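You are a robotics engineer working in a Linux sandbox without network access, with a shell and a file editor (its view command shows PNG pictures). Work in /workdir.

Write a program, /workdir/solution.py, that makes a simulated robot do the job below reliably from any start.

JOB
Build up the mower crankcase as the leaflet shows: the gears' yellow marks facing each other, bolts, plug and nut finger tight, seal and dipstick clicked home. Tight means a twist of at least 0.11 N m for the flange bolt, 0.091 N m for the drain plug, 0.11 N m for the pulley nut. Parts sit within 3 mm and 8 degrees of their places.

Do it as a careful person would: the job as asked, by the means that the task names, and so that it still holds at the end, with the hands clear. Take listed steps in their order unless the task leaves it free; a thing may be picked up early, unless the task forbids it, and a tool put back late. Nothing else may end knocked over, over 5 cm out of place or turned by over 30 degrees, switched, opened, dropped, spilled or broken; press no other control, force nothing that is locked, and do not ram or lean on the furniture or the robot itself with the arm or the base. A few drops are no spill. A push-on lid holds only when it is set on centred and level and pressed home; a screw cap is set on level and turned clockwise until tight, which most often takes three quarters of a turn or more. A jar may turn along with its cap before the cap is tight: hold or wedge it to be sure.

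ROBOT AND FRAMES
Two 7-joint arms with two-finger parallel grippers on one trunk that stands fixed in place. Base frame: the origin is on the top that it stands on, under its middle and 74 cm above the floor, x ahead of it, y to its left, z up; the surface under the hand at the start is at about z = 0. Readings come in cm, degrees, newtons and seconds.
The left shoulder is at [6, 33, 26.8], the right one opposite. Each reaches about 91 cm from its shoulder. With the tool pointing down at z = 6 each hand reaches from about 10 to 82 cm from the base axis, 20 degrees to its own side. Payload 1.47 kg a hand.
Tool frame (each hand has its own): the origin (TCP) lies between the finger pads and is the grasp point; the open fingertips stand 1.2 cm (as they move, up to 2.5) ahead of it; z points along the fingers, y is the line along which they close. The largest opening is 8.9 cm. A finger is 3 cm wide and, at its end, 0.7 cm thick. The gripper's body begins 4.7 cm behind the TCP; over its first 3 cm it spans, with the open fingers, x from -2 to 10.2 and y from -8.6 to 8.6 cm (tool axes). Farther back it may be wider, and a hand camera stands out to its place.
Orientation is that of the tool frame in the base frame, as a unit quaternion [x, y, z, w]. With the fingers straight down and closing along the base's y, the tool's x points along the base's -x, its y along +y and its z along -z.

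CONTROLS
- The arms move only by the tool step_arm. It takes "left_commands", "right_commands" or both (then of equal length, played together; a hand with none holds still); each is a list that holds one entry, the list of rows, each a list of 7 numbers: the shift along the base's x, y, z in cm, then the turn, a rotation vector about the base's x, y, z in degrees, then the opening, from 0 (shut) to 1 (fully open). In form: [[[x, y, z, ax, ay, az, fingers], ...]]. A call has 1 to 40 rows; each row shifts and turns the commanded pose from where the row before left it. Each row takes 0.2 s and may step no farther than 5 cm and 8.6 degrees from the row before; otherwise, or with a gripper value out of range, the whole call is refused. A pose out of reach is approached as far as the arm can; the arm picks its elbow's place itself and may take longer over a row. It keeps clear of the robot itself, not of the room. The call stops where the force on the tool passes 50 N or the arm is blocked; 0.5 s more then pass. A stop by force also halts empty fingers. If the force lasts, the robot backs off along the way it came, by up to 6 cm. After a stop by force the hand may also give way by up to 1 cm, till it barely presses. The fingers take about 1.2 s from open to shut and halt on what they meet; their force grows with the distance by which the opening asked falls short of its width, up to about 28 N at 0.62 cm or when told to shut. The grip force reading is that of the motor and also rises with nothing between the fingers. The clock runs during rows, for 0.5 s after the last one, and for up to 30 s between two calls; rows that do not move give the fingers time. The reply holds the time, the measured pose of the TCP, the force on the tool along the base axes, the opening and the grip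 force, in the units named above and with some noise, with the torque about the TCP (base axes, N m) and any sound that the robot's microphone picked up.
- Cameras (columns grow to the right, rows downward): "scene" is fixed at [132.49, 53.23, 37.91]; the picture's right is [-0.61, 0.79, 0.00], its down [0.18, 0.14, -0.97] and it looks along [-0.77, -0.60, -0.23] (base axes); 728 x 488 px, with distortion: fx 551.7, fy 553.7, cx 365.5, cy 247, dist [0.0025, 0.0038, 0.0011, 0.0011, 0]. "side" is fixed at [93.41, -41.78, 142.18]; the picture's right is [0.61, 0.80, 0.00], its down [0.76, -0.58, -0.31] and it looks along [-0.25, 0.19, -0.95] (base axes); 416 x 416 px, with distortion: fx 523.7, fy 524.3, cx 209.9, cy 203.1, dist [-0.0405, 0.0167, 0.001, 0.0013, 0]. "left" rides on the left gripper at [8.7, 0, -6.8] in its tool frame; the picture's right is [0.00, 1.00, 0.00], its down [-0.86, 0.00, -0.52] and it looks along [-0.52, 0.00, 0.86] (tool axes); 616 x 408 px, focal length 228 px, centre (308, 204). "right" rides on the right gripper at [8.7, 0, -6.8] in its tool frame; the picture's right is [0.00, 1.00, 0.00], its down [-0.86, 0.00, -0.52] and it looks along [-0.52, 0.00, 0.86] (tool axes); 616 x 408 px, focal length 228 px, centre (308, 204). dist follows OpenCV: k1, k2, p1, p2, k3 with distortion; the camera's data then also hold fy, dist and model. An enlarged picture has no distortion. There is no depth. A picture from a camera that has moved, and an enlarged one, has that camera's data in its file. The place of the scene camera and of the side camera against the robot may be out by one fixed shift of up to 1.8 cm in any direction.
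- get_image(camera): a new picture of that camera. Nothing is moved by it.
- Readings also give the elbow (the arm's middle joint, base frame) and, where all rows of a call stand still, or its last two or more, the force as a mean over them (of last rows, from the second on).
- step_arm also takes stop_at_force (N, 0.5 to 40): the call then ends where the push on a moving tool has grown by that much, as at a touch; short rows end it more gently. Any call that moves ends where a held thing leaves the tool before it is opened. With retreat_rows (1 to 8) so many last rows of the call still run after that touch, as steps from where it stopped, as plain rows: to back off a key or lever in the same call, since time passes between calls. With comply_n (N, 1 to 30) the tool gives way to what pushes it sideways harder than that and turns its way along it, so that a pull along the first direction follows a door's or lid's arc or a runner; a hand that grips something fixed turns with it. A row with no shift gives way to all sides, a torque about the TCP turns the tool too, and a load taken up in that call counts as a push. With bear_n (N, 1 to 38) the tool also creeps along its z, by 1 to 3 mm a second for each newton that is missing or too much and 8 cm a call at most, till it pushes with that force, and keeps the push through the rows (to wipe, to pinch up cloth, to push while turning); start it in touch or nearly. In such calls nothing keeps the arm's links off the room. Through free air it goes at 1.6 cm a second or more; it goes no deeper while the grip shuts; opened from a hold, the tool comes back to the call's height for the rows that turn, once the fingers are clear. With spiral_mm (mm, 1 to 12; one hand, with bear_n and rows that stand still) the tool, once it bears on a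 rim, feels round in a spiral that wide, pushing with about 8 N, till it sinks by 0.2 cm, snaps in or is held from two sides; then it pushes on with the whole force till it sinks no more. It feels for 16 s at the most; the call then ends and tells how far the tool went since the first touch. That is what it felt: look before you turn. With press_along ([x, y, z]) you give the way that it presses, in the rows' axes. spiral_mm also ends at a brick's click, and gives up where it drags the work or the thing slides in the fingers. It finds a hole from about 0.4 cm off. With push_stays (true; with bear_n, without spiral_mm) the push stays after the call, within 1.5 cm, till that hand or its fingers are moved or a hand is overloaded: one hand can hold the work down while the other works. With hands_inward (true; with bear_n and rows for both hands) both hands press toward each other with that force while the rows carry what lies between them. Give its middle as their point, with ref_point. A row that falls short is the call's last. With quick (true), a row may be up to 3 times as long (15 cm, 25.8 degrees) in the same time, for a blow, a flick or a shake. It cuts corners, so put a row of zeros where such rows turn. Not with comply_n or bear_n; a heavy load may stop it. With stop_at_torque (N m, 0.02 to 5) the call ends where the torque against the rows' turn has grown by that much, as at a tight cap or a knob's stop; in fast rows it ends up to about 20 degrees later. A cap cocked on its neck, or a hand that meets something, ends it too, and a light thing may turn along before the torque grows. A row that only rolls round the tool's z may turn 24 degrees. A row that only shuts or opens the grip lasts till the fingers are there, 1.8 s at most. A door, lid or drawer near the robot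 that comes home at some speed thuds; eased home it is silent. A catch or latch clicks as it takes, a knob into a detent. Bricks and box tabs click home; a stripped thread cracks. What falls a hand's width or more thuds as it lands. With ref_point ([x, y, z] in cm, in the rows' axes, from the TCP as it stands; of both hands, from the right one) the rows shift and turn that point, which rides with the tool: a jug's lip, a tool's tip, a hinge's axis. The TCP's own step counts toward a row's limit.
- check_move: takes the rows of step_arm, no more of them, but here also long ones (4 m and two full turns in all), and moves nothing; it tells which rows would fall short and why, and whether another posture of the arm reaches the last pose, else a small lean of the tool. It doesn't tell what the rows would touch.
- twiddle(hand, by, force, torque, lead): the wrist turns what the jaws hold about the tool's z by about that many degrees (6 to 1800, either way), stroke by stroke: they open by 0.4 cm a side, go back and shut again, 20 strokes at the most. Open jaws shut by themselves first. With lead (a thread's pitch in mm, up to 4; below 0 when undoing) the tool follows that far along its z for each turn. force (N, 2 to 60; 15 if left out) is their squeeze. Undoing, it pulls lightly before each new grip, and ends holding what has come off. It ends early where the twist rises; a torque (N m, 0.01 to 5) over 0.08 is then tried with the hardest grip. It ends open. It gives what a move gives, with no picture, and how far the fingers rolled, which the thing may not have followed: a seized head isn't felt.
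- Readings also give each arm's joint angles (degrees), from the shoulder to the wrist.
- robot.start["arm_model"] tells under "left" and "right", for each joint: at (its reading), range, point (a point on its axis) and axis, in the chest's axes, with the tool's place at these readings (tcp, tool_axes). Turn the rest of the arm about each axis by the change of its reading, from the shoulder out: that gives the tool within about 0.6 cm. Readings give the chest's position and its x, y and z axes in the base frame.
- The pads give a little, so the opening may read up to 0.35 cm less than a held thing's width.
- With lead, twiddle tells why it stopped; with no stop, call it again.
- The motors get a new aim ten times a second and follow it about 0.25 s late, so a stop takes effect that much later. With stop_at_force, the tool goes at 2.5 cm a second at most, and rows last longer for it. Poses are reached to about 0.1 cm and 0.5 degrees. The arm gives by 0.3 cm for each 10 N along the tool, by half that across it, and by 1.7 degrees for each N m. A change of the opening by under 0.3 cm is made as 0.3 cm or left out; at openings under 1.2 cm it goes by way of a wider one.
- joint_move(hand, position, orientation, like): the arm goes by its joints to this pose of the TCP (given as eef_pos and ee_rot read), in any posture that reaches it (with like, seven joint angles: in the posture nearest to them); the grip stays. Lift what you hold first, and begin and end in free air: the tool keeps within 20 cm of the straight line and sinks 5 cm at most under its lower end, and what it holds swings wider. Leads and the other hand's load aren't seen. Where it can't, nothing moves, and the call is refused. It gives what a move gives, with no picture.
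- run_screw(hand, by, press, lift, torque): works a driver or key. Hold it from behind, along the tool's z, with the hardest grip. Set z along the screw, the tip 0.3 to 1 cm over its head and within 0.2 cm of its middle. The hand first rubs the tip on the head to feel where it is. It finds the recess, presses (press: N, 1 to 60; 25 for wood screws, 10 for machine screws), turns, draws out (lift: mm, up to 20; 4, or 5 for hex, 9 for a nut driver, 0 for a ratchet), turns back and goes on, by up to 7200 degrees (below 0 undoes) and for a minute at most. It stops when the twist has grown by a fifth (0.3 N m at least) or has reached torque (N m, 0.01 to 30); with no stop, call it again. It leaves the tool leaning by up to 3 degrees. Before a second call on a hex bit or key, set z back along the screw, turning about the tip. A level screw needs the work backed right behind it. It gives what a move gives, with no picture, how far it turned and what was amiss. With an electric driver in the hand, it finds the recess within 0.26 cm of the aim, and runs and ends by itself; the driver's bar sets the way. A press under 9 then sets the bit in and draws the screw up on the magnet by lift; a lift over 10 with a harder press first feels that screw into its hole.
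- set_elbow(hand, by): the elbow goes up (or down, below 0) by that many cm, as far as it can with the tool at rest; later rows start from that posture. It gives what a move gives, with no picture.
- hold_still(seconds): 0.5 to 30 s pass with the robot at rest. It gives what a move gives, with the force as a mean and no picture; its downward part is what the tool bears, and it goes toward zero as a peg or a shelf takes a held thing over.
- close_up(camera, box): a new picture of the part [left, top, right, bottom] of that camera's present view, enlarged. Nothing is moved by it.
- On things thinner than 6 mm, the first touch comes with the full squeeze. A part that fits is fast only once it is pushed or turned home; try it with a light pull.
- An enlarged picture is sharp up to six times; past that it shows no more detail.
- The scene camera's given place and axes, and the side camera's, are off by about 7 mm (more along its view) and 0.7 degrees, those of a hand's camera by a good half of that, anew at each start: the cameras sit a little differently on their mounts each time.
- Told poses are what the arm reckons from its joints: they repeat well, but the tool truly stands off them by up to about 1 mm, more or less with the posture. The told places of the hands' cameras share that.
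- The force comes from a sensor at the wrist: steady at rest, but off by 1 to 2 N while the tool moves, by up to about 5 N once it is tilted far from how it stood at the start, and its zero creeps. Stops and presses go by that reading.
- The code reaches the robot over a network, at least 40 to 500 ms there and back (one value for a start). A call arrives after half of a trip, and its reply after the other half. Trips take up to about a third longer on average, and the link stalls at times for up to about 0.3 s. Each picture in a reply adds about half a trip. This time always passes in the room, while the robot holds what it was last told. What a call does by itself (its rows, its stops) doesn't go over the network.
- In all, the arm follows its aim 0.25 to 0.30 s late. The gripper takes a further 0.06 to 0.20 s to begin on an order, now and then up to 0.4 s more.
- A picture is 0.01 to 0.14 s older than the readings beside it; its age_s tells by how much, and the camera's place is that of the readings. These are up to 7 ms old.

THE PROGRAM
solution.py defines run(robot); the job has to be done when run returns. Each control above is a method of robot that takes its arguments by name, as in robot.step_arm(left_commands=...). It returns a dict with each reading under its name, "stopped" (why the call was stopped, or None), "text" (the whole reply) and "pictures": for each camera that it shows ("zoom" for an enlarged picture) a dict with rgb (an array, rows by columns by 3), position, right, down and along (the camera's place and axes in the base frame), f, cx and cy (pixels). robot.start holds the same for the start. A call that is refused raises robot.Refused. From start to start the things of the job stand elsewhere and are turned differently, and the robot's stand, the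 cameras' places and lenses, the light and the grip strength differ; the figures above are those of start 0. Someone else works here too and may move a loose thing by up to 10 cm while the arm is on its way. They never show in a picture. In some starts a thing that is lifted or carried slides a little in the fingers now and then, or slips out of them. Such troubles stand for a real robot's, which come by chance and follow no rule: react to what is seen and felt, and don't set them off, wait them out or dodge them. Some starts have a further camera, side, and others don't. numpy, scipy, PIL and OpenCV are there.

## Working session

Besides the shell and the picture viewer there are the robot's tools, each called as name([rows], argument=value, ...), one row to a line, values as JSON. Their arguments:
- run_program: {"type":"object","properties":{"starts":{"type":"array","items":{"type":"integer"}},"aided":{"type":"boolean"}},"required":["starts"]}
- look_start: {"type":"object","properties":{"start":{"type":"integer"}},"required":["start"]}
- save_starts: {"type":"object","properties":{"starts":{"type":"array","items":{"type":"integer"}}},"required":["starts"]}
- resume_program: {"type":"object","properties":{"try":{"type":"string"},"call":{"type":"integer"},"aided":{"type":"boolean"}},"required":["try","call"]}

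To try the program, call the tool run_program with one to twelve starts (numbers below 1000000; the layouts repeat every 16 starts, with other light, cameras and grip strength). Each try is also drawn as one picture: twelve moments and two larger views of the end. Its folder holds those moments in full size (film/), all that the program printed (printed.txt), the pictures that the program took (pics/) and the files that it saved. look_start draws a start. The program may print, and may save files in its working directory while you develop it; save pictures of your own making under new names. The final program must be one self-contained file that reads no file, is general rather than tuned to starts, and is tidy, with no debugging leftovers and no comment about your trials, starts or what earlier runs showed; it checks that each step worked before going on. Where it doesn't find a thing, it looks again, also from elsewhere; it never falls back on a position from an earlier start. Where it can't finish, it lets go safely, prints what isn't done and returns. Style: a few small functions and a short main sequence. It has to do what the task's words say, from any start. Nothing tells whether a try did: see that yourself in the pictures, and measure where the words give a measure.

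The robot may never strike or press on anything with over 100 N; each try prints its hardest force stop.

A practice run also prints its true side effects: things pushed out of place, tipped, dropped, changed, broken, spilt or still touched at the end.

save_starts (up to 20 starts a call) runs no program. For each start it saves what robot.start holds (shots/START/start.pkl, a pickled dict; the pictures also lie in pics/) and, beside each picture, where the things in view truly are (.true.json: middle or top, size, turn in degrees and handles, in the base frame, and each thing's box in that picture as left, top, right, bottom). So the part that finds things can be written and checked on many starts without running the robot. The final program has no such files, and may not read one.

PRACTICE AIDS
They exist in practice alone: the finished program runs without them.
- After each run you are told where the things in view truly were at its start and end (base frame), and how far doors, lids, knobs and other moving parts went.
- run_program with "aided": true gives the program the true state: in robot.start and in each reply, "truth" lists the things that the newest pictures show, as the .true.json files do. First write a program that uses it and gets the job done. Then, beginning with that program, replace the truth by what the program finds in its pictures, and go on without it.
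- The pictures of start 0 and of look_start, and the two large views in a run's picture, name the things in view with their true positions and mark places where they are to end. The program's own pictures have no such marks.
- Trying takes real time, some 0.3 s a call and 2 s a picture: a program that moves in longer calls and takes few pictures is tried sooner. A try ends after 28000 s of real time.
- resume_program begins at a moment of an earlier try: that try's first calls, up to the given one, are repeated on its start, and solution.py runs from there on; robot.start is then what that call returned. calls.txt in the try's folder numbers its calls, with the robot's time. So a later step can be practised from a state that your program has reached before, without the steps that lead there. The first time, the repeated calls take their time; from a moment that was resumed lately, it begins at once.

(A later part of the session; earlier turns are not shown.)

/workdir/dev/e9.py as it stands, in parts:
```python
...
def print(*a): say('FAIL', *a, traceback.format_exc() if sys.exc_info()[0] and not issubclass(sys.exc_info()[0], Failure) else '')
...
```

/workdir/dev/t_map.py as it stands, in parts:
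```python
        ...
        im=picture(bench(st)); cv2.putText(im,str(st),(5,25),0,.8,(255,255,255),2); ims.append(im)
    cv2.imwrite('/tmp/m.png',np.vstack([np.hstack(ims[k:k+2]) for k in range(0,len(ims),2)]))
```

```bash
cd /workdir && cat > /tmp/lst.py <<'E'
import sys,glob,json,os,numpy as np
def load(run):
    calls=[l.split() for l in open(f'/workdir/runs/{run}/calls.txt')]
    pics=sorted([p for p in glob.glob(f'/workdir/runs/{run}/pics/*.png') if not os.path.basename(p).startswith('000')],key=lambda p:int(os.path.basename(p).split('_')[0]))
    pc=[c for c in calls if c[3] in('close_up','get_image')]
    return calls,[(int(c[0]),float(c[1]),p,json.load(open(p[:-3]+'json'))) for c,p in zip(pc,pics)]
if __name__=='__main__':
    run,t0,t1=sys.argv[1],float(sys.argv[2]),float(sys.argv[3])
    calls,P=load(run); D={p[0]:p for p in P}; line=''
    for c in calls:
        if t0<=float(c[1])<=t1:
            if int(c[0]) in D:
                n,t,p,j=D[int(c[0])]; print(line); line=''
                print(f"#{n} t={t} {os.path.basename(p)} pos={j['position']} along={np.round(j['along'],2).tolist()}",end=' | ')
            else: line+=f"{c[0]}{c[3][0]}@{float(c[1]):.0f} "
    print(line)
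E
python3 /tmp/lst.py 030_start99 1040 1240; python3 /tmp/lst.py 030_start96 780 1060
```

```text
660j@1041 661s@1042 
#662 t=1042.2 715_zoom.png pos=[41.16, -22.43, 31.25] along=[-0.36, -0.0, -0.93] | 663j@1044 664s@1045 
#665 t=1045.2 718_zoom.png pos=[50.31, -22.48, 31.22] along=[-0.52, 0.0, -0.86] | 666s@1048 667j@1051 668s@1052 
#669 t=1051.9 722_zoom.png pos=[33.0, -39.56, 10.51] along=[0.52, 0.69, -0.5] | 670s@1054 671s@1056 672s@1058 673s@1060 674s@1064 675s@1066 676j@1067 677s@1068 678s@1072 679j@1075 680s@1076 
#681 t=1076.2 735_zoom.png pos=[49.02, 5.11, 36.83] along=[-0.28, 0.0, -0.96] | 682s@1078 
#683 t=1078.2 737_zoom.png pos=[49.02, 5.12, 36.83] along=[-0.28, 0.0, -0.96] | 684s@1081 685s@1083 686s@1084 687j@1086 688s@1087 689j@1090 690j@1092 691s@1093 692j@1096 693s@1098 
#694 t=1098.2 748_zoom.png pos=[48.9, 5.16, 38.88] along=[-0.36, 0.0, -0.93] | 695j@1100 696s@1101 
#697 t=1101.1 751_zoom.png pos=[58.05, 5.13, 38.83] along=[-0.52, 0.0, -0.85] | 698s@1102 699j@1104 700s@1105 
#701 t=1105.3 755_zoom.png pos=[48.01, 5.09, 38.83] along=[-0.28, 0.0, -0.96] | 702j@1107 703s@1108 
#704 t=1108.4 758_zoom.png pos=[59.95, 16.15, 40.84] along=[-0.28, 0.0, -0.96] | 705j@1110 706s@1111 
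#707 t=1111.4 761_zoom.png pos=[40.99, 16.15, 40.87] along=[-0.28, 0.0, -0.96] | 708j@1114 709s@1115 
#710 t=1114.8 765_zoom.png pos=[40.98, 40.17, 40.8] along=[-0.28, -0.0, -0.96] | 711j@1117 712s@1119 
#713 t=1119.4 768_zoom.png pos=[58.97, 40.11, 40.83] along=[-0.28, -0.0, -0.96] | 714s@1121 715s@1122 716j@1124 717s@1125 
#718 t=1125.5 773_zoom.png pos=[60.22, -5.9, 40.8] along=[-0.28, 0.0, -0.96] | 719j@1127 720s@1128 
#721 t=1128.5 776_zoom.png pos=[41.19, -5.91, 40.75] along=[-0.28, 0.0, -0.96] | 722j@1131 723s@1132 
#724 t=1131.9 779_zoom.png pos=[41.28, -29.97, 40.8] along=[-0.28, 0.0, -0.96] | 725j@1134 726s@1135 
#727 t=1135.2 782_zoom.png pos=[59.28, -29.92, 40.74] along=[-0.28, 0.0, -0.96] | 728j@1146 729s@1148 730j@1151 731s@1153 
#732 t=1153.2 787_zoom.png pos=[54.25, 10.64, 38.87] along=[-0.36, 0.0, -0.93] | 733j@1155 734s@1156 
#735 t=1156.2 790_zoom.png pos=[63.44, 10.6, 38.88] along=[-0.51, -0.0, -0.86] | 736j@1159 737s@1161 
#738 t=1160.8 793_zoom.png pos=[56.98, 13.15, 40.86] along=[-0.28, 0.0, -0.96] | 739j@1162 740s@1164 
#741 t=1163.7 796_zoom.png pos=[37.99, 13.07, 40.84] along=[-0.28, 0.01, -0.96] | 742j@1166 743s@1167 
#744 t=1167.3 799_zoom.png pos=[37.95, 37.13, 40.84] along=[-0.28, -0.0, -0.96] | 745j@1170 746s@1172 
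#747 t=1172.0 802_zoom.png pos=[56.0, 37.13, 40.8] along=[-0.28, -0.0, -0.96] | 748s@1174 749s@1175 750j@1178 751s@1180 
#752 t=1179.8 808_zoom.png pos=[57.24, -2.93, 40.75] along=[-0.28, -0.0, -0.96] | 753j@1182 754s@1183 
#755 t=1182.8 811_zoom.png pos=[38.21, -2.92, 40.81] along=[-0.28, -0.0, -0.96] | 756j@1186 757s@1187 
#758 t=1186.8 814_zoom.png pos=[38.35, -26.86, 40.8] along=[-0.28, 0.0, -0.96] | 759j@1189 760s@1190 
#761 t=1190.7 817_zoom.png pos=[56.29, -26.9, 40.72] along=[-0.28, 0.0, -0.96] | 762s@1198 763j@1201 764s@1203 765j@1206 766s@1207 
#767 t=1207.0 823_zoom.png pos=[47.99, 5.12, 38.85] along=[-0.28, 0.0, -0.96] | 768s@1209 769s@1210 
#770 t=1210.5 826_zoom.png pos=[54.23, 9.93, 38.82] along=[-0.36, 0.0, -0.93] | 771j@1212 772s@1213 
#773 t=1213.5 829_zoom.png pos=[63.43, 9.98, 38.83] along=[-0.52, 0.0, -0.86] | 774s@1216 775j@1219 776s@1220 
#777 t=1219.9 833_zoom.png pos=[48.07, 5.04, 38.86] along=[-0.28, 0.0, -0.96] | 778s@1221 779s@1222 
#780 t=1222.5 836_zoom.png pos=[48.9, 5.1, 38.92] along=[-0.36, 0.0, -0.93] | 781j@1225 782s@1226 
#783 t=1226.1 839_zoom.png pos=[57.98, 5.2, 38.91] along=[-0.52, -0.0, -0.86] | 784s@1227 785j@1230 786s@1231 
#787 t=1231.0 843_zoom.png pos=[48.08, 5.09, 38.84] along=[-0.28, 0.0, -0.96] | 788j@1233 789s@1235 
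#790 t=1235.5 846_zoom.png pos=[59.95, 16.18, 40.83] along=[-0.28, 0.0, -0.96] | 791j@1237 792s@1238 
#793 t=1238.7 850_zoom.png pos=[40.96, 16.09, 40.86] along=[-0.28, 0.0, -0.96] | 
491s@781 492s@782 
#493 t=782.2 539_zoom.png pos=[50.65, 5.06, 16.03] along=[0.18, 0.31, -0.93] | 494s@783 495j@784 496s@786 
#497 t=785.8 543_zoom.png pos=[46.04, -2.92, 16.04] along=[0.26, 0.45, -0.86] | 498j@790 499s@791 500j@793 501s@794 
#502 t=794.5 549_zoom.png pos=[65.88, -28.92, 15.95] along=[-0.36, 0.0, -0.93] | 503j@796 504s@797 
#505 t=797.5 552_zoom.png pos=[75.05, -28.92, 15.99] along=[-0.52, 0.0, -0.86] | 506s@803 507s@804 508s@805 
#509 t=805.0 556_zoom.png pos=[74.97, -28.93, 14.29] along=[-0.52, 0.0, -0.86] | 510s@808 511s@809 512s@811 
#513 t=811.5 560_zoom.png pos=[75.13, -28.77, 14.71] along=[-0.52, -0.0, -0.85] | 514s@813 515j@814 516s@816 
#517 t=815.8 564_zoom.png pos=[63.34, -1.89, 21.02] along=[-0.48, -0.23, -0.85] | 
#518 t=816.1 565_zoom.png pos=[63.34, -1.89, 21.02] along=[-0.48, -0.23, -0.85] | 519s@817 520s@818 521s@820 522s@838 523s@839 
#524 t=838.8 572_zoom.png pos=[63.6, -1.62, 19.12] along=[-0.49, -0.25, -0.84] | 525s@840 526s@844 527s@851 528s@852 529s@854 530j@856 531s@857 
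#532 t=857.5 580_zoom.png pos=[55.47, -6.38, 23.21] along=[0.0, -0.36, -0.93] | 533s@860 534s@861 
#535 t=861.6 583_zoom.png pos=[55.47, 2.87, 23.16] along=[0.0, -0.52, -0.86] | 536s@864 537j@867 538s@868 
#539 t=868.0 587_zoom.png pos=[48.07, -9.92, 38.73] along=[-0.28, -0.0, -0.96] | 540j@870 541s@871 
#542 t=871.5 590_zoom.png pos=[40.96, -37.44, 31.29] along=[-0.36, -0.0, -0.93] | 543j@873 544s@874 
#545 t=874.4 593_zoom.png pos=[50.17, -37.41, 31.31] along=[-0.52, 0.0, -0.86] | 546s@876 547j@879 548s@880 
#549 t=879.9 597_zoom.png pos=[50.15, -54.48, 10.48] along=[-0.52, 0.69, -0.5] | 550s@882 551s@884 552s@886 553s@889 554s@892 555s@894 556j@895 557s@896 558s@900 559j@904 560s@905 
#561 t=905.6 610_zoom.png pos=[49.12, -10.14, 36.79] along=[-0.28, 0.0, -0.96] | 562s@908 
#563 t=907.7 612_zoom.png pos=[49.11, -10.15, 36.79] along=[-0.28, 0.0, -0.96] | 564s@911 565s@913 566s@914 567s@916 568j@920 569s@921 570s@922 571j@925 572s@926 
#573 t=926.6 622_zoom.png pos=[48.95, -9.87, 38.8] along=[-0.36, -0.0, -0.93] | 574j@928 575s@929 
#576 t=929.5 626_zoom.png pos=[58.11, -9.88, 38.82] along=[-0.52, -0.0, -0.86] | 577s@931 578j@933 579s@934 
#580 t=934.0 630_zoom.png pos=[48.05, -9.83, 38.76] along=[-0.28, -0.0, -0.96] | 581j@937 582s@939 583j@940 584s@942 
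#585 t=941.8 635_zoom.png pos=[42.36, 28.81, 31.95] along=[-0.36, 0.0, -0.93] | 586j@944 587s@945 
#588 t=944.9 638_zoom.png pos=[51.55, 28.74, 31.93] along=[-0.52, 0.0, -0.86] | 589s@947 590j@949 591s@950 
#592 t=950.2 642_zoom.png pos=[51.3, 31.33, 15.78] along=[-0.51, -0.04, -0.86] | 593s@953 594s@955 595s@957 
#596 t=957.2 646_zoom.png pos=[51.38, 31.26, 16.22] along=[-0.52, -0.04, -0.85] | 597s@959 598j@961 599j@964 600s@965 
#601 t=964.8 651_zoom.png pos=[40.71, -11.89, 29.17] along=[0.52, -0.01, -0.85] | 
#602 t=965.1 652_zoom.png pos=[40.71, -11.89, 29.17] along=[0.52, -0.01, -0.85] | 603s@967 604s@970 605s@971 606s@973 607s@986 608s@987 609s@995 610s@996 
#611 t=996.5 662_zoom.png pos=[41.13, -11.63, 21.1] along=[0.49, -0.02, -0.87] | 612s@999 613s@1000 614s@1001 615j@1004 616j@1006 617s@1008 618j@1010 619s@1011 
#620 t=1011.2 671_zoom.png pos=[48.95, -9.93, 40.47] along=[-0.36, 0.0, -0.93] | 621j@1013 622s@1014 
#623 t=1014.1 674_zoom.png pos=[58.09, -9.84, 40.5] along=[-0.52, -0.0, -0.86] | 624s@1015 625j@1017 626s@1018 
#627 t=1018.2 678_zoom.png pos=[48.11, -9.81, 38.77] along=[-0.28, -0.0, -0.96] | 628j@1021 629s@1023 630j@1026 631s@1027 
#632 t=1027.1 683_zoom.png pos=[50.63, 5.34, 15.92] along=[0.18, 0.31, -0.93] | 633s@1028 634j@1030 635s@1031 
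#636 t=1030.8 687_zoom.png pos=[46.09, -2.72, 15.91] along=[0.26, 0.45, -0.86] | 637s@1035 638j@1038 639s@1040 640j@1042 641s@1044 
#642 t=1043.6 694_zoom.png pos=[52.94, 14.48, 14.02] along=[-0.13, -0.5, -0.86] | 643s@1046 644s@1048 645s@1050 
#646 t=1049.9 698_zoom.png pos=[52.84, 14.5, 14.61] along=[-0.13, -0.5, -0.86] | 647s@1052 648j@1055 649s@1056 650s@1057 651j@1060 
```

```bash
cd /workdir && cat > /tmp/mos.py <<'E'
import sys,glob,cv2,numpy as np
cols,w=int(sys.argv[1]),int(sys.argv[2]); ims=[]
for spec in sys.argv[3:]:
    run,ns=spec.split(':')
    for n in ns.split(','):
        p=glob.glob(f'/workdir/runs/{run}/pics/{int(n):03d}_*.png')[0]; im=cv2.imread(p); s=w/max(im.shape[:2]); im=cv2.resize(im,None,fx=s,fy=s,interpolation=cv2.INTER_AREA)
        c=np.zeros((w,w,3),'u1'); c[:im.shape[0],:im.shape[1]]=im; cv2.putText(c,run[-3:]+':'+n,(4,18),0,.6,(0,255,255),2); ims.append(c)
while len(ims)%cols: ims.append(ims[0]*0)
cv2.imwrite('/tmp/m.png',np.vstack([np.hstack(ims[i:i+cols]) for i in range(0,len(ims),cols)]))
E
python3 /tmp/mos.py 3 620 030_start99:715,722,735,737,748,751; cp /tmp/m.png /tmp/m1.png; python3 /tmp/mos.py 3 620 030_start96:597,610,612,622,626,662; cp /tmp/m.png /tmp/m2.png
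```

```text
(no output)
```

View /tmp/m1.png

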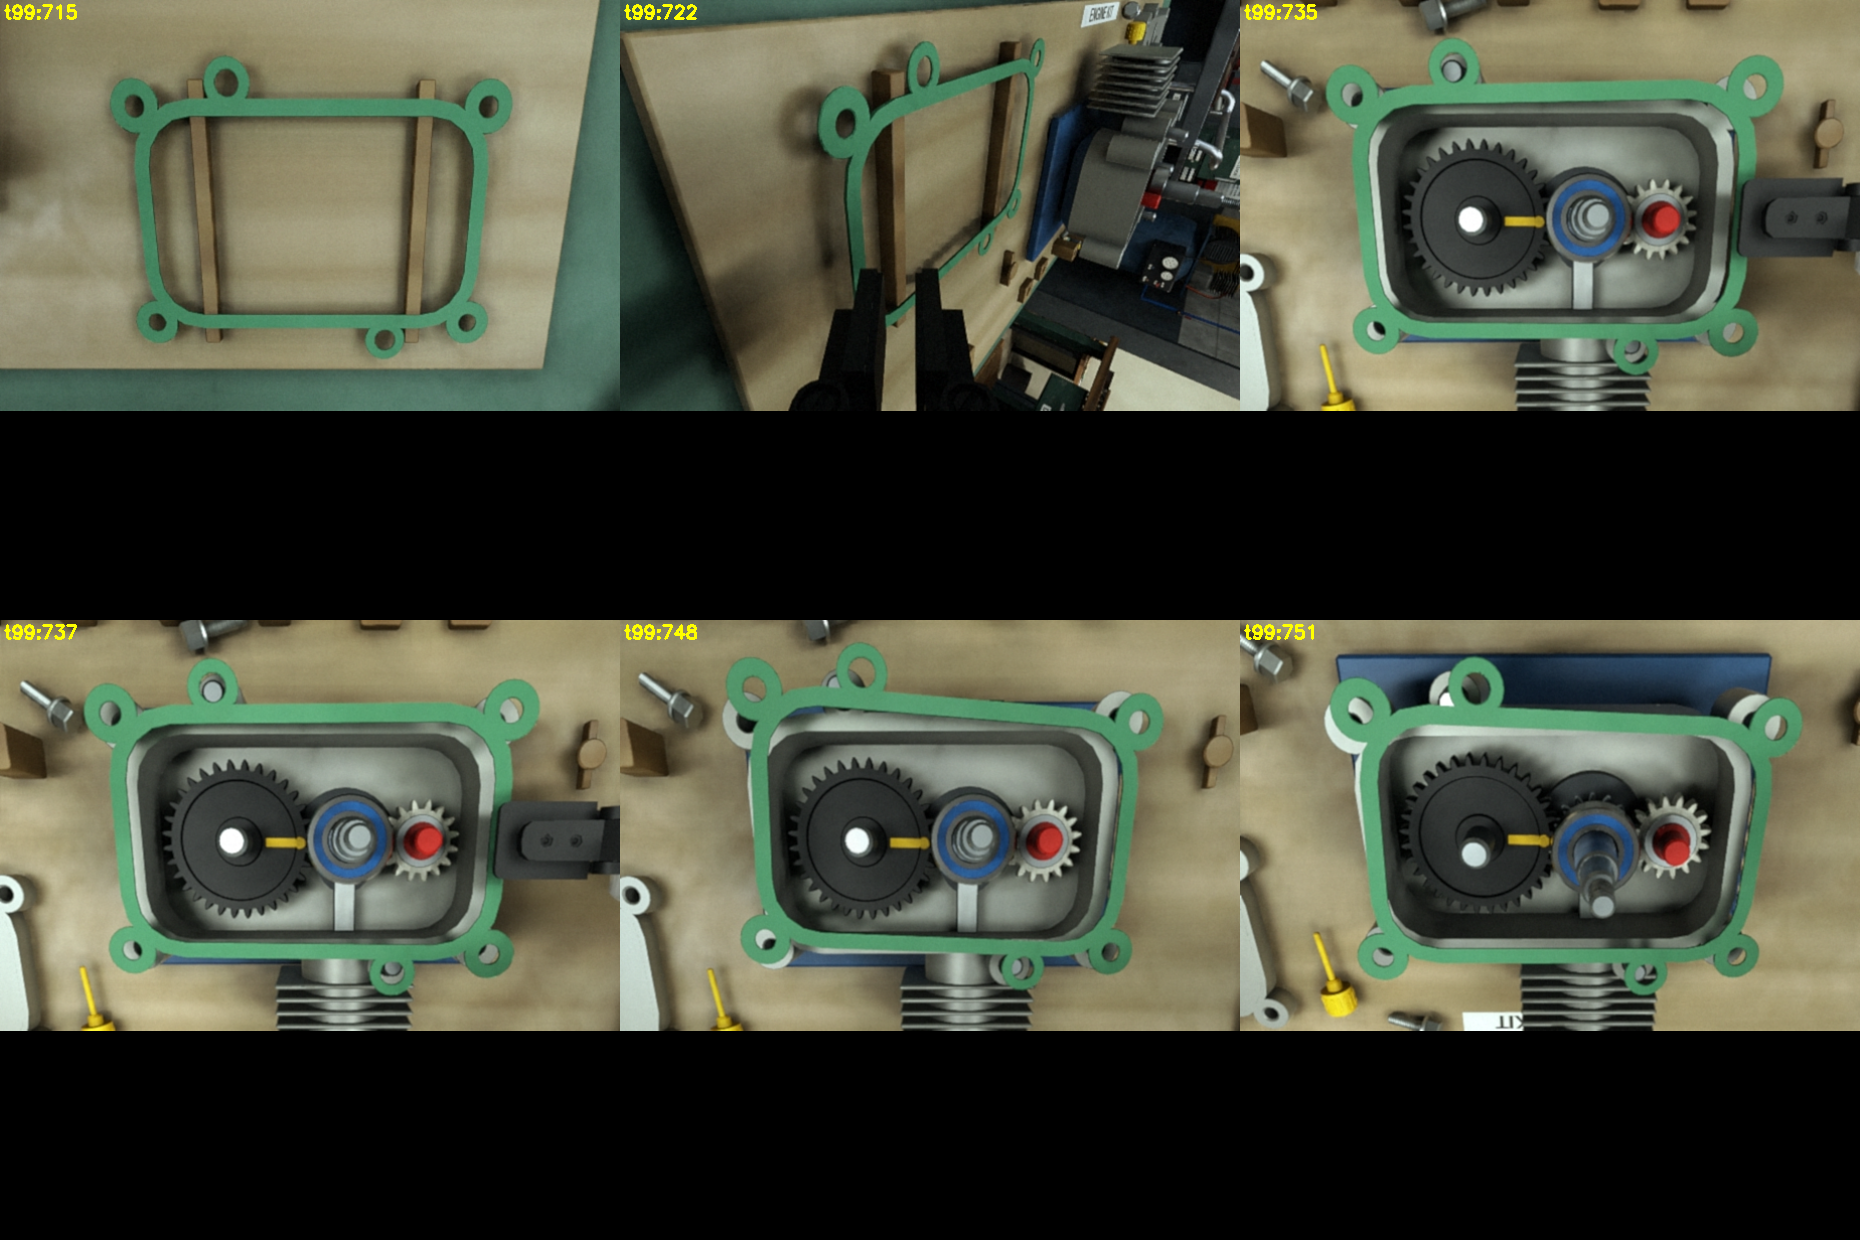

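View /tmp/m2.png

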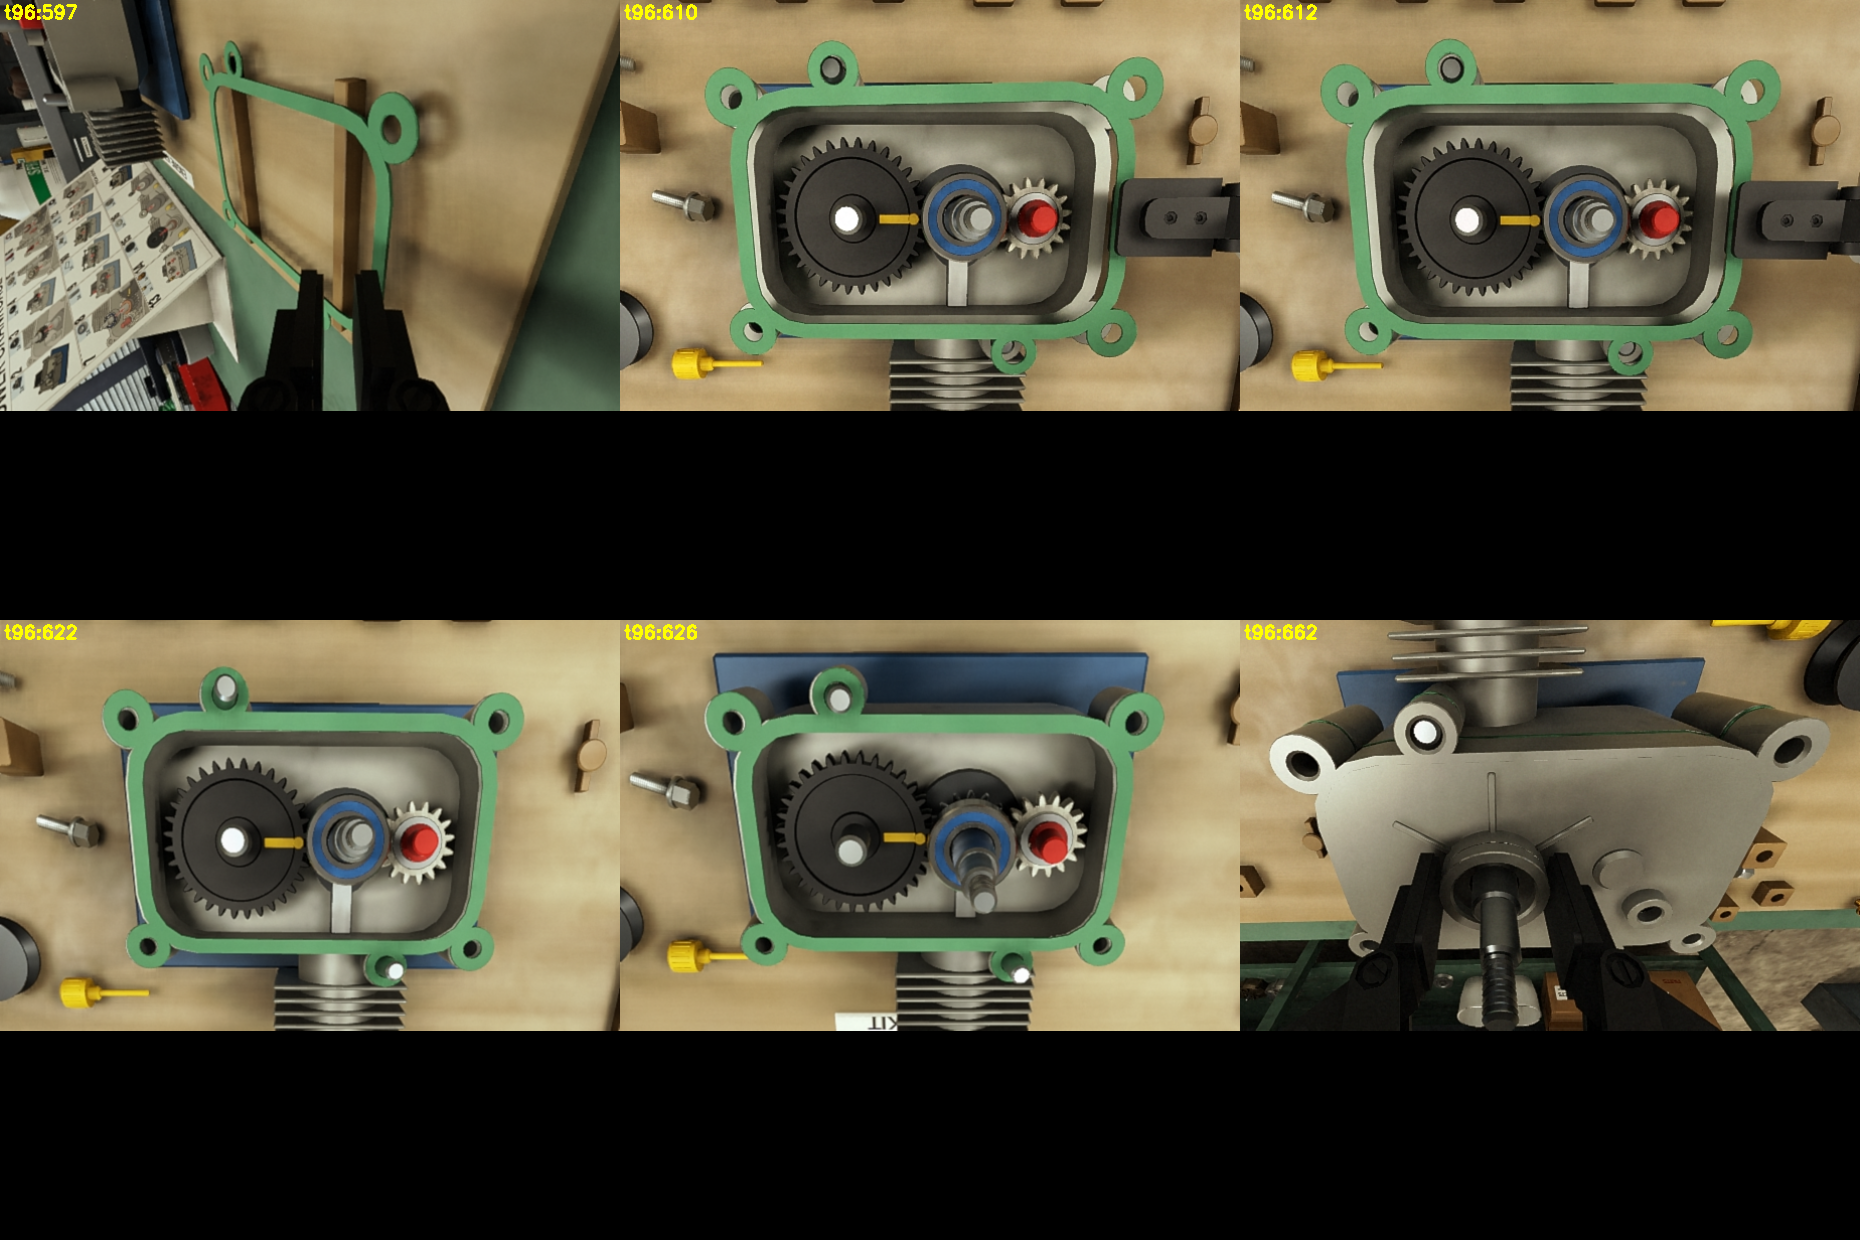

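```bash
cd /workdir && python3 /tmp/lst.py 030_start96 1960 2260 | cut -c1-190
```

```text
932t@2021 933s@2022 934j@2024 935s@2025 
#936 t=2025.0 999_zoom.png pos=[43.85, -1.71, 24.65] along=[-0.31, -0.18, -0.93] | 937j@2026 938s@2028 
#939 t=2027.8 1002_zoom.png pos=[51.87, 2.84, 24.63] along=[-0.45, -0.26, -0.85] | 940s@2030 941j@2031 942s@2032 
#943 t=2032.4 1006_zoom.png pos=[48.08, -9.93, 38.72] along=[-0.28, 0.0, -0.96] | 944j@2036 945s@2037 946j@2039 947s@2040 
#948 t=2040.6 1011_zoom.png pos=[57.34, 27.94, 16.96] along=[-0.36, 0.0, -0.93] | 949j@2042 950s@2043 
#951 t=2043.5 1014_zoom.png pos=[66.51, 27.99, 16.98] along=[-0.52, -0.0, -0.86] | 952s@2048 953s@2049 954s@2050 
#955 t=2049.9 1018_zoom.png pos=[66.25, 25.89, 14.18] along=[-0.5, 0.13, -0.86] | 956s@2053 957s@2055 958s@2056 959s@2058 960s@2059 961j@2060 962s@2062 963j@2064 964s@2066 
#965 t=2066.5 1028_zoom.png pos=[48.03, -9.87, 38.76] along=[-0.28, -0.0, -0.96] | 966j@2069 967s@2071 
#968 t=2071.0 1031_zoom.png pos=[60.07, -20.85, 40.72] along=[-0.28, -0.0, -0.96] | 969j@2073 970s@2074 
#971 t=2074.2 1034_zoom.png pos=[41.12, -20.93, 40.78] along=[-0.28, -0.0, -0.96] | 972j@2076 973s@2078 
#974 t=2077.7 1037_zoom.png pos=[41.19, -44.88, 40.76] along=[-0.28, -0.0, -0.96] | 975j@2080 976s@2082 
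#977 t=2082.3 1040_zoom.png pos=[59.18, -44.81, 40.73] along=[-0.28, -0.0, -0.96] | 978s@2084 979s@2085 980j@2088 981s@2090 
#982 t=2089.9 1045_zoom.png pos=[59.99, 0.98, 40.8] along=[-0.28, 0.0, -0.96] | 983j@2092 984s@2093 
#985 t=2092.9 1048_zoom.png pos=[41.02, 0.92, 40.88] along=[-0.28, 0.0, -0.96] | 986j@2095 987s@2096 
#988 t=2096.1 1051_zoom.png pos=[40.97, 24.92, 40.81] along=[-0.28, -0.0, -0.96] | 989j@2098 990s@2099 
#991 t=2099.2 1054_zoom.png pos=[58.98, 24.96, 40.79] along=[-0.28, -0.0, -0.96] | 992j@2107 993s@2108 
#994 t=2108.6 1057_zoom.png pos=[57.28, 28.0, 17.06] along=[-0.36, 0.0, -0.93] | 995j@2110 996s@2111 
#997 t=2111.5 1060_zoom.png pos=[66.46, 28.05, 17.1] along=[-0.52, -0.0, -0.86] | 998s@2116 999s@2117 1000s@2118 
#1001 t=2118.6 1064_zoom.png pos=[66.02, 30.46, 14.26] along=[-0.5, -0.14, -0.86] | 1002s@2121 1003s@2123 1004s@2124 1005s@2126 1006s@2127 1007j@2128 1008s@2130 1009j@2132 1010s@2133 
#1011 t=2133.2 1075_zoom.png pos=[48.04, -9.89, 38.77] along=[-0.28, -0.0, -0.96] | 1012j@2135 1013s@2136 
#1014 t=2136.2 1078_zoom.png pos=[60.13, -20.84, 40.74] along=[-0.28, 0.0, -0.96] | 1015j@2138 1016s@2139 
#1017 t=2139.4 1081_zoom.png pos=[41.08, -20.91, 40.72] along=[-0.28, 0.0, -0.96] | 1018j@2142 1019s@2143 
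#1020 t=2143.1 1084_zoom.png pos=[41.2, -44.96, 40.8] along=[-0.28, 0.0, -0.96] | 1021j@2145 1022s@2146 
#1023 t=2146.3 1087_zoom.png pos=[59.24, -44.84, 40.81] along=[-0.28, 0.0, -0.96] | 1024s@2148 1025s@2149 1026j@2152 1027s@2154 
#1028 t=2153.9 1092_zoom.png pos=[59.97, 0.97, 40.78] along=[-0.28, 0.0, -0.96] | 1029j@2156 1030s@2157 
#1031 t=2156.9 1095_zoom.png pos=[41.0, 0.9, 40.83] along=[-0.28, 0.0, -0.96] | 1032j@2160 1033s@2161 
#1034 t=2160.8 1098_zoom.png pos=[40.98, 24.88, 40.8] along=[-0.28, 0.0, -0.96] | 1035j@2162 1036s@2164 
#1037 t=2163.8 1101_zoom.png pos=[58.95, 24.81, 40.85] along=[-0.28, 0.0, -0.96] | 1038j@2172 1039s@2174 
#1040 t=2173.8 1104_zoom.png pos=[57.09, -2.03, 40.77] along=[-0.28, 0.0, -0.96] | 1041j@2176 1042s@2177 
#1043 t=2177.4 1107_zoom.png pos=[38.07, -2.09, 40.81] along=[-0.28, 0.0, -0.96] | 1044j@2179 1045s@2180 
#1046 t=2180.6 1110_zoom.png pos=[38.0, 21.89, 40.86] along=[-0.28, 0.0, -0.96] | 1047j@2183 1048s@2184 
#1049 t=2184.4 1113_zoom.png pos=[55.87, 21.93, 40.87] along=[-0.28, 0.0, -0.96] | 1050j@2186 1051s@2187 1052j@2190 1053s@2192 
#1054 t=2192.0 1118_zoom.png pos=[57.16, -17.84, 40.82] along=[-0.28, -0.0, -0.96] | 1055j@2194 1056s@2195 
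#1057 t=2195.1 1121_zoom.png pos=[38.09, -17.86, 40.77] along=[-0.28, -0.0, -0.96] | 1058j@2197 1059s@2198 
#1060 t=2198.7 1124_zoom.png pos=[38.16, -41.93, 40.8] along=[-0.28, 0.0, -0.96] | 1061j@2200 1062s@2202 
#1063 t=2201.8 1127_zoom.png pos=[56.22, -41.87, 40.77] along=[-0.28, 0.0, -0.96] | 1064s@2208 1065j@2210 1066s@2211 
#1067 t=2210.9 1131_zoom.png pos=[48.07, -9.91, 38.77] along=[-0.28, -0.0, -0.96] | 1068j@2213 1069s@2214 
#1070 t=2214.1 1134_zoom.png pos=[61.64, -22.35, 40.74] along=[-0.28, -0.0, -0.96] | 1071j@2216 1072s@2217 
#1073 t=2217.2 1137_zoom.png pos=[42.56, -22.37, 40.81] along=[-0.28, -0.0, -0.96] | 1074j@2220 1075s@2221 
#1076 t=2220.8 1140_zoom.png pos=[42.67, -46.43, 40.79] along=[-0.28, 0.0, -0.96] | 1077j@2222 1078s@2224 
#1079 t=2223.8 1143_zoom.png pos=[60.66, -46.35, 40.8] along=[-0.28, 0.0, -0.96] | 1080s@2225 1081s@2226 1082j@2229 1083s@2231 
#1084 t=2231.5 1148_zoom.png pos=[61.46, 2.52, 40.84] along=[-0.28, -0.0, -0.96] | 1085j@2234 1086s@2236 
#1087 t=2235.9 1151_zoom.png pos=[42.47, 2.47, 40.84] along=[-0.28, -0.0, -0.96] | 1088j@2238 1089s@2240 
#1090 t=2240.6 1154_zoom.png pos=[42.42, 26.44, 40.81] along=[-0.28, 0.0, -0.96] | 1091j@2242 1092s@2244 
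#1093 t=2243.8 1158_zoom.png pos=[60.44, 26.47, 40.87] along=[-0.28, 0.0, -0.96] | 1094s@2249 1095j@2250 1096s@2251 1097j@2254 1098s@2255 
#1099 t=2254.8 1164_zoom.png pos=[48.11, -9.86, 38.78] along=[-0.28, -0.0, -0.96] | 1100j@2258 1101s@2260 
#1102 t=2259.7 1167_zoom.png pos=[37.63, -63.16, 16.78] along=[-0.36, 0.0, -0.93] | 
```

```bash
cd /workdir && python3 /tmp/mos.py 3 600 030_start96:1014,1018,1054,1060,1064,1101; python3 /tmp/lst.py 030_start96 2260 4100 | grep -E "along=\[-0.36|along=\[-0.52" | cut -c1-100 | head -12
```

```text
#1105 t=2262.5 1170_zoom.png pos=[46.78, -63.13, 16.78] along=[-0.52, -0.0, -0.86] | 1106j@2268 1107
#1204 t=2402.7 1270_zoom.png pos=[37.6, -63.04, 17.0] along=[-0.36, 0.0, -0.93] | 1205j@2404 1206s@2
#1207 t=2405.5 1273_zoom.png pos=[46.79, -63.04, 16.96] along=[-0.52, 0.0, -0.86] | 1208j@2412 1209s
#1306 t=2548.7 1373_zoom.png pos=[37.66, -63.19, 16.78] along=[-0.36, 0.0, -0.93] | 1307j@2550 1308s
#1309 t=2551.6 1376_zoom.png pos=[46.85, -63.14, 16.73] along=[-0.52, -0.0, -0.86] | 1310j@2557 1311
#1436 t=2728.0 1504_zoom.png pos=[37.64, -63.09, 16.97] along=[-0.36, 0.0, -0.93] | 1437j@2730 1438s
#1439 t=2730.8 1507_zoom.png pos=[46.83, -63.12, 17.0] along=[-0.52, 0.0, -0.86] | 1440j@2738 1441s@
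#1538 t=2876.3 1607_zoom.png pos=[37.78, -63.42, 17.05] along=[-0.36, 0.0, -0.93] | 1539j@2878 1540s
#1541 t=2879.1 1610_zoom.png pos=[46.94, -63.48, 17.08] along=[-0.52, 0.0, -0.86] | 1542j@2886 1543s
#1640 t=3023.3 1710_zoom.png pos=[37.52, -63.05, 16.78] along=[-0.36, 0.0, -0.93] | 1641j@3026 1642s
#1643 t=3027.6 1713_zoom.png pos=[46.66, -62.97, 16.73] along=[-0.52, -0.0, -0.86] | 1644j@3032 1645
#1770 t=3215.5 1842_zoom.png pos=[37.62, -63.08, 16.94] along=[-0.36, -0.0, -0.93] | 1771j@3217 1772
```

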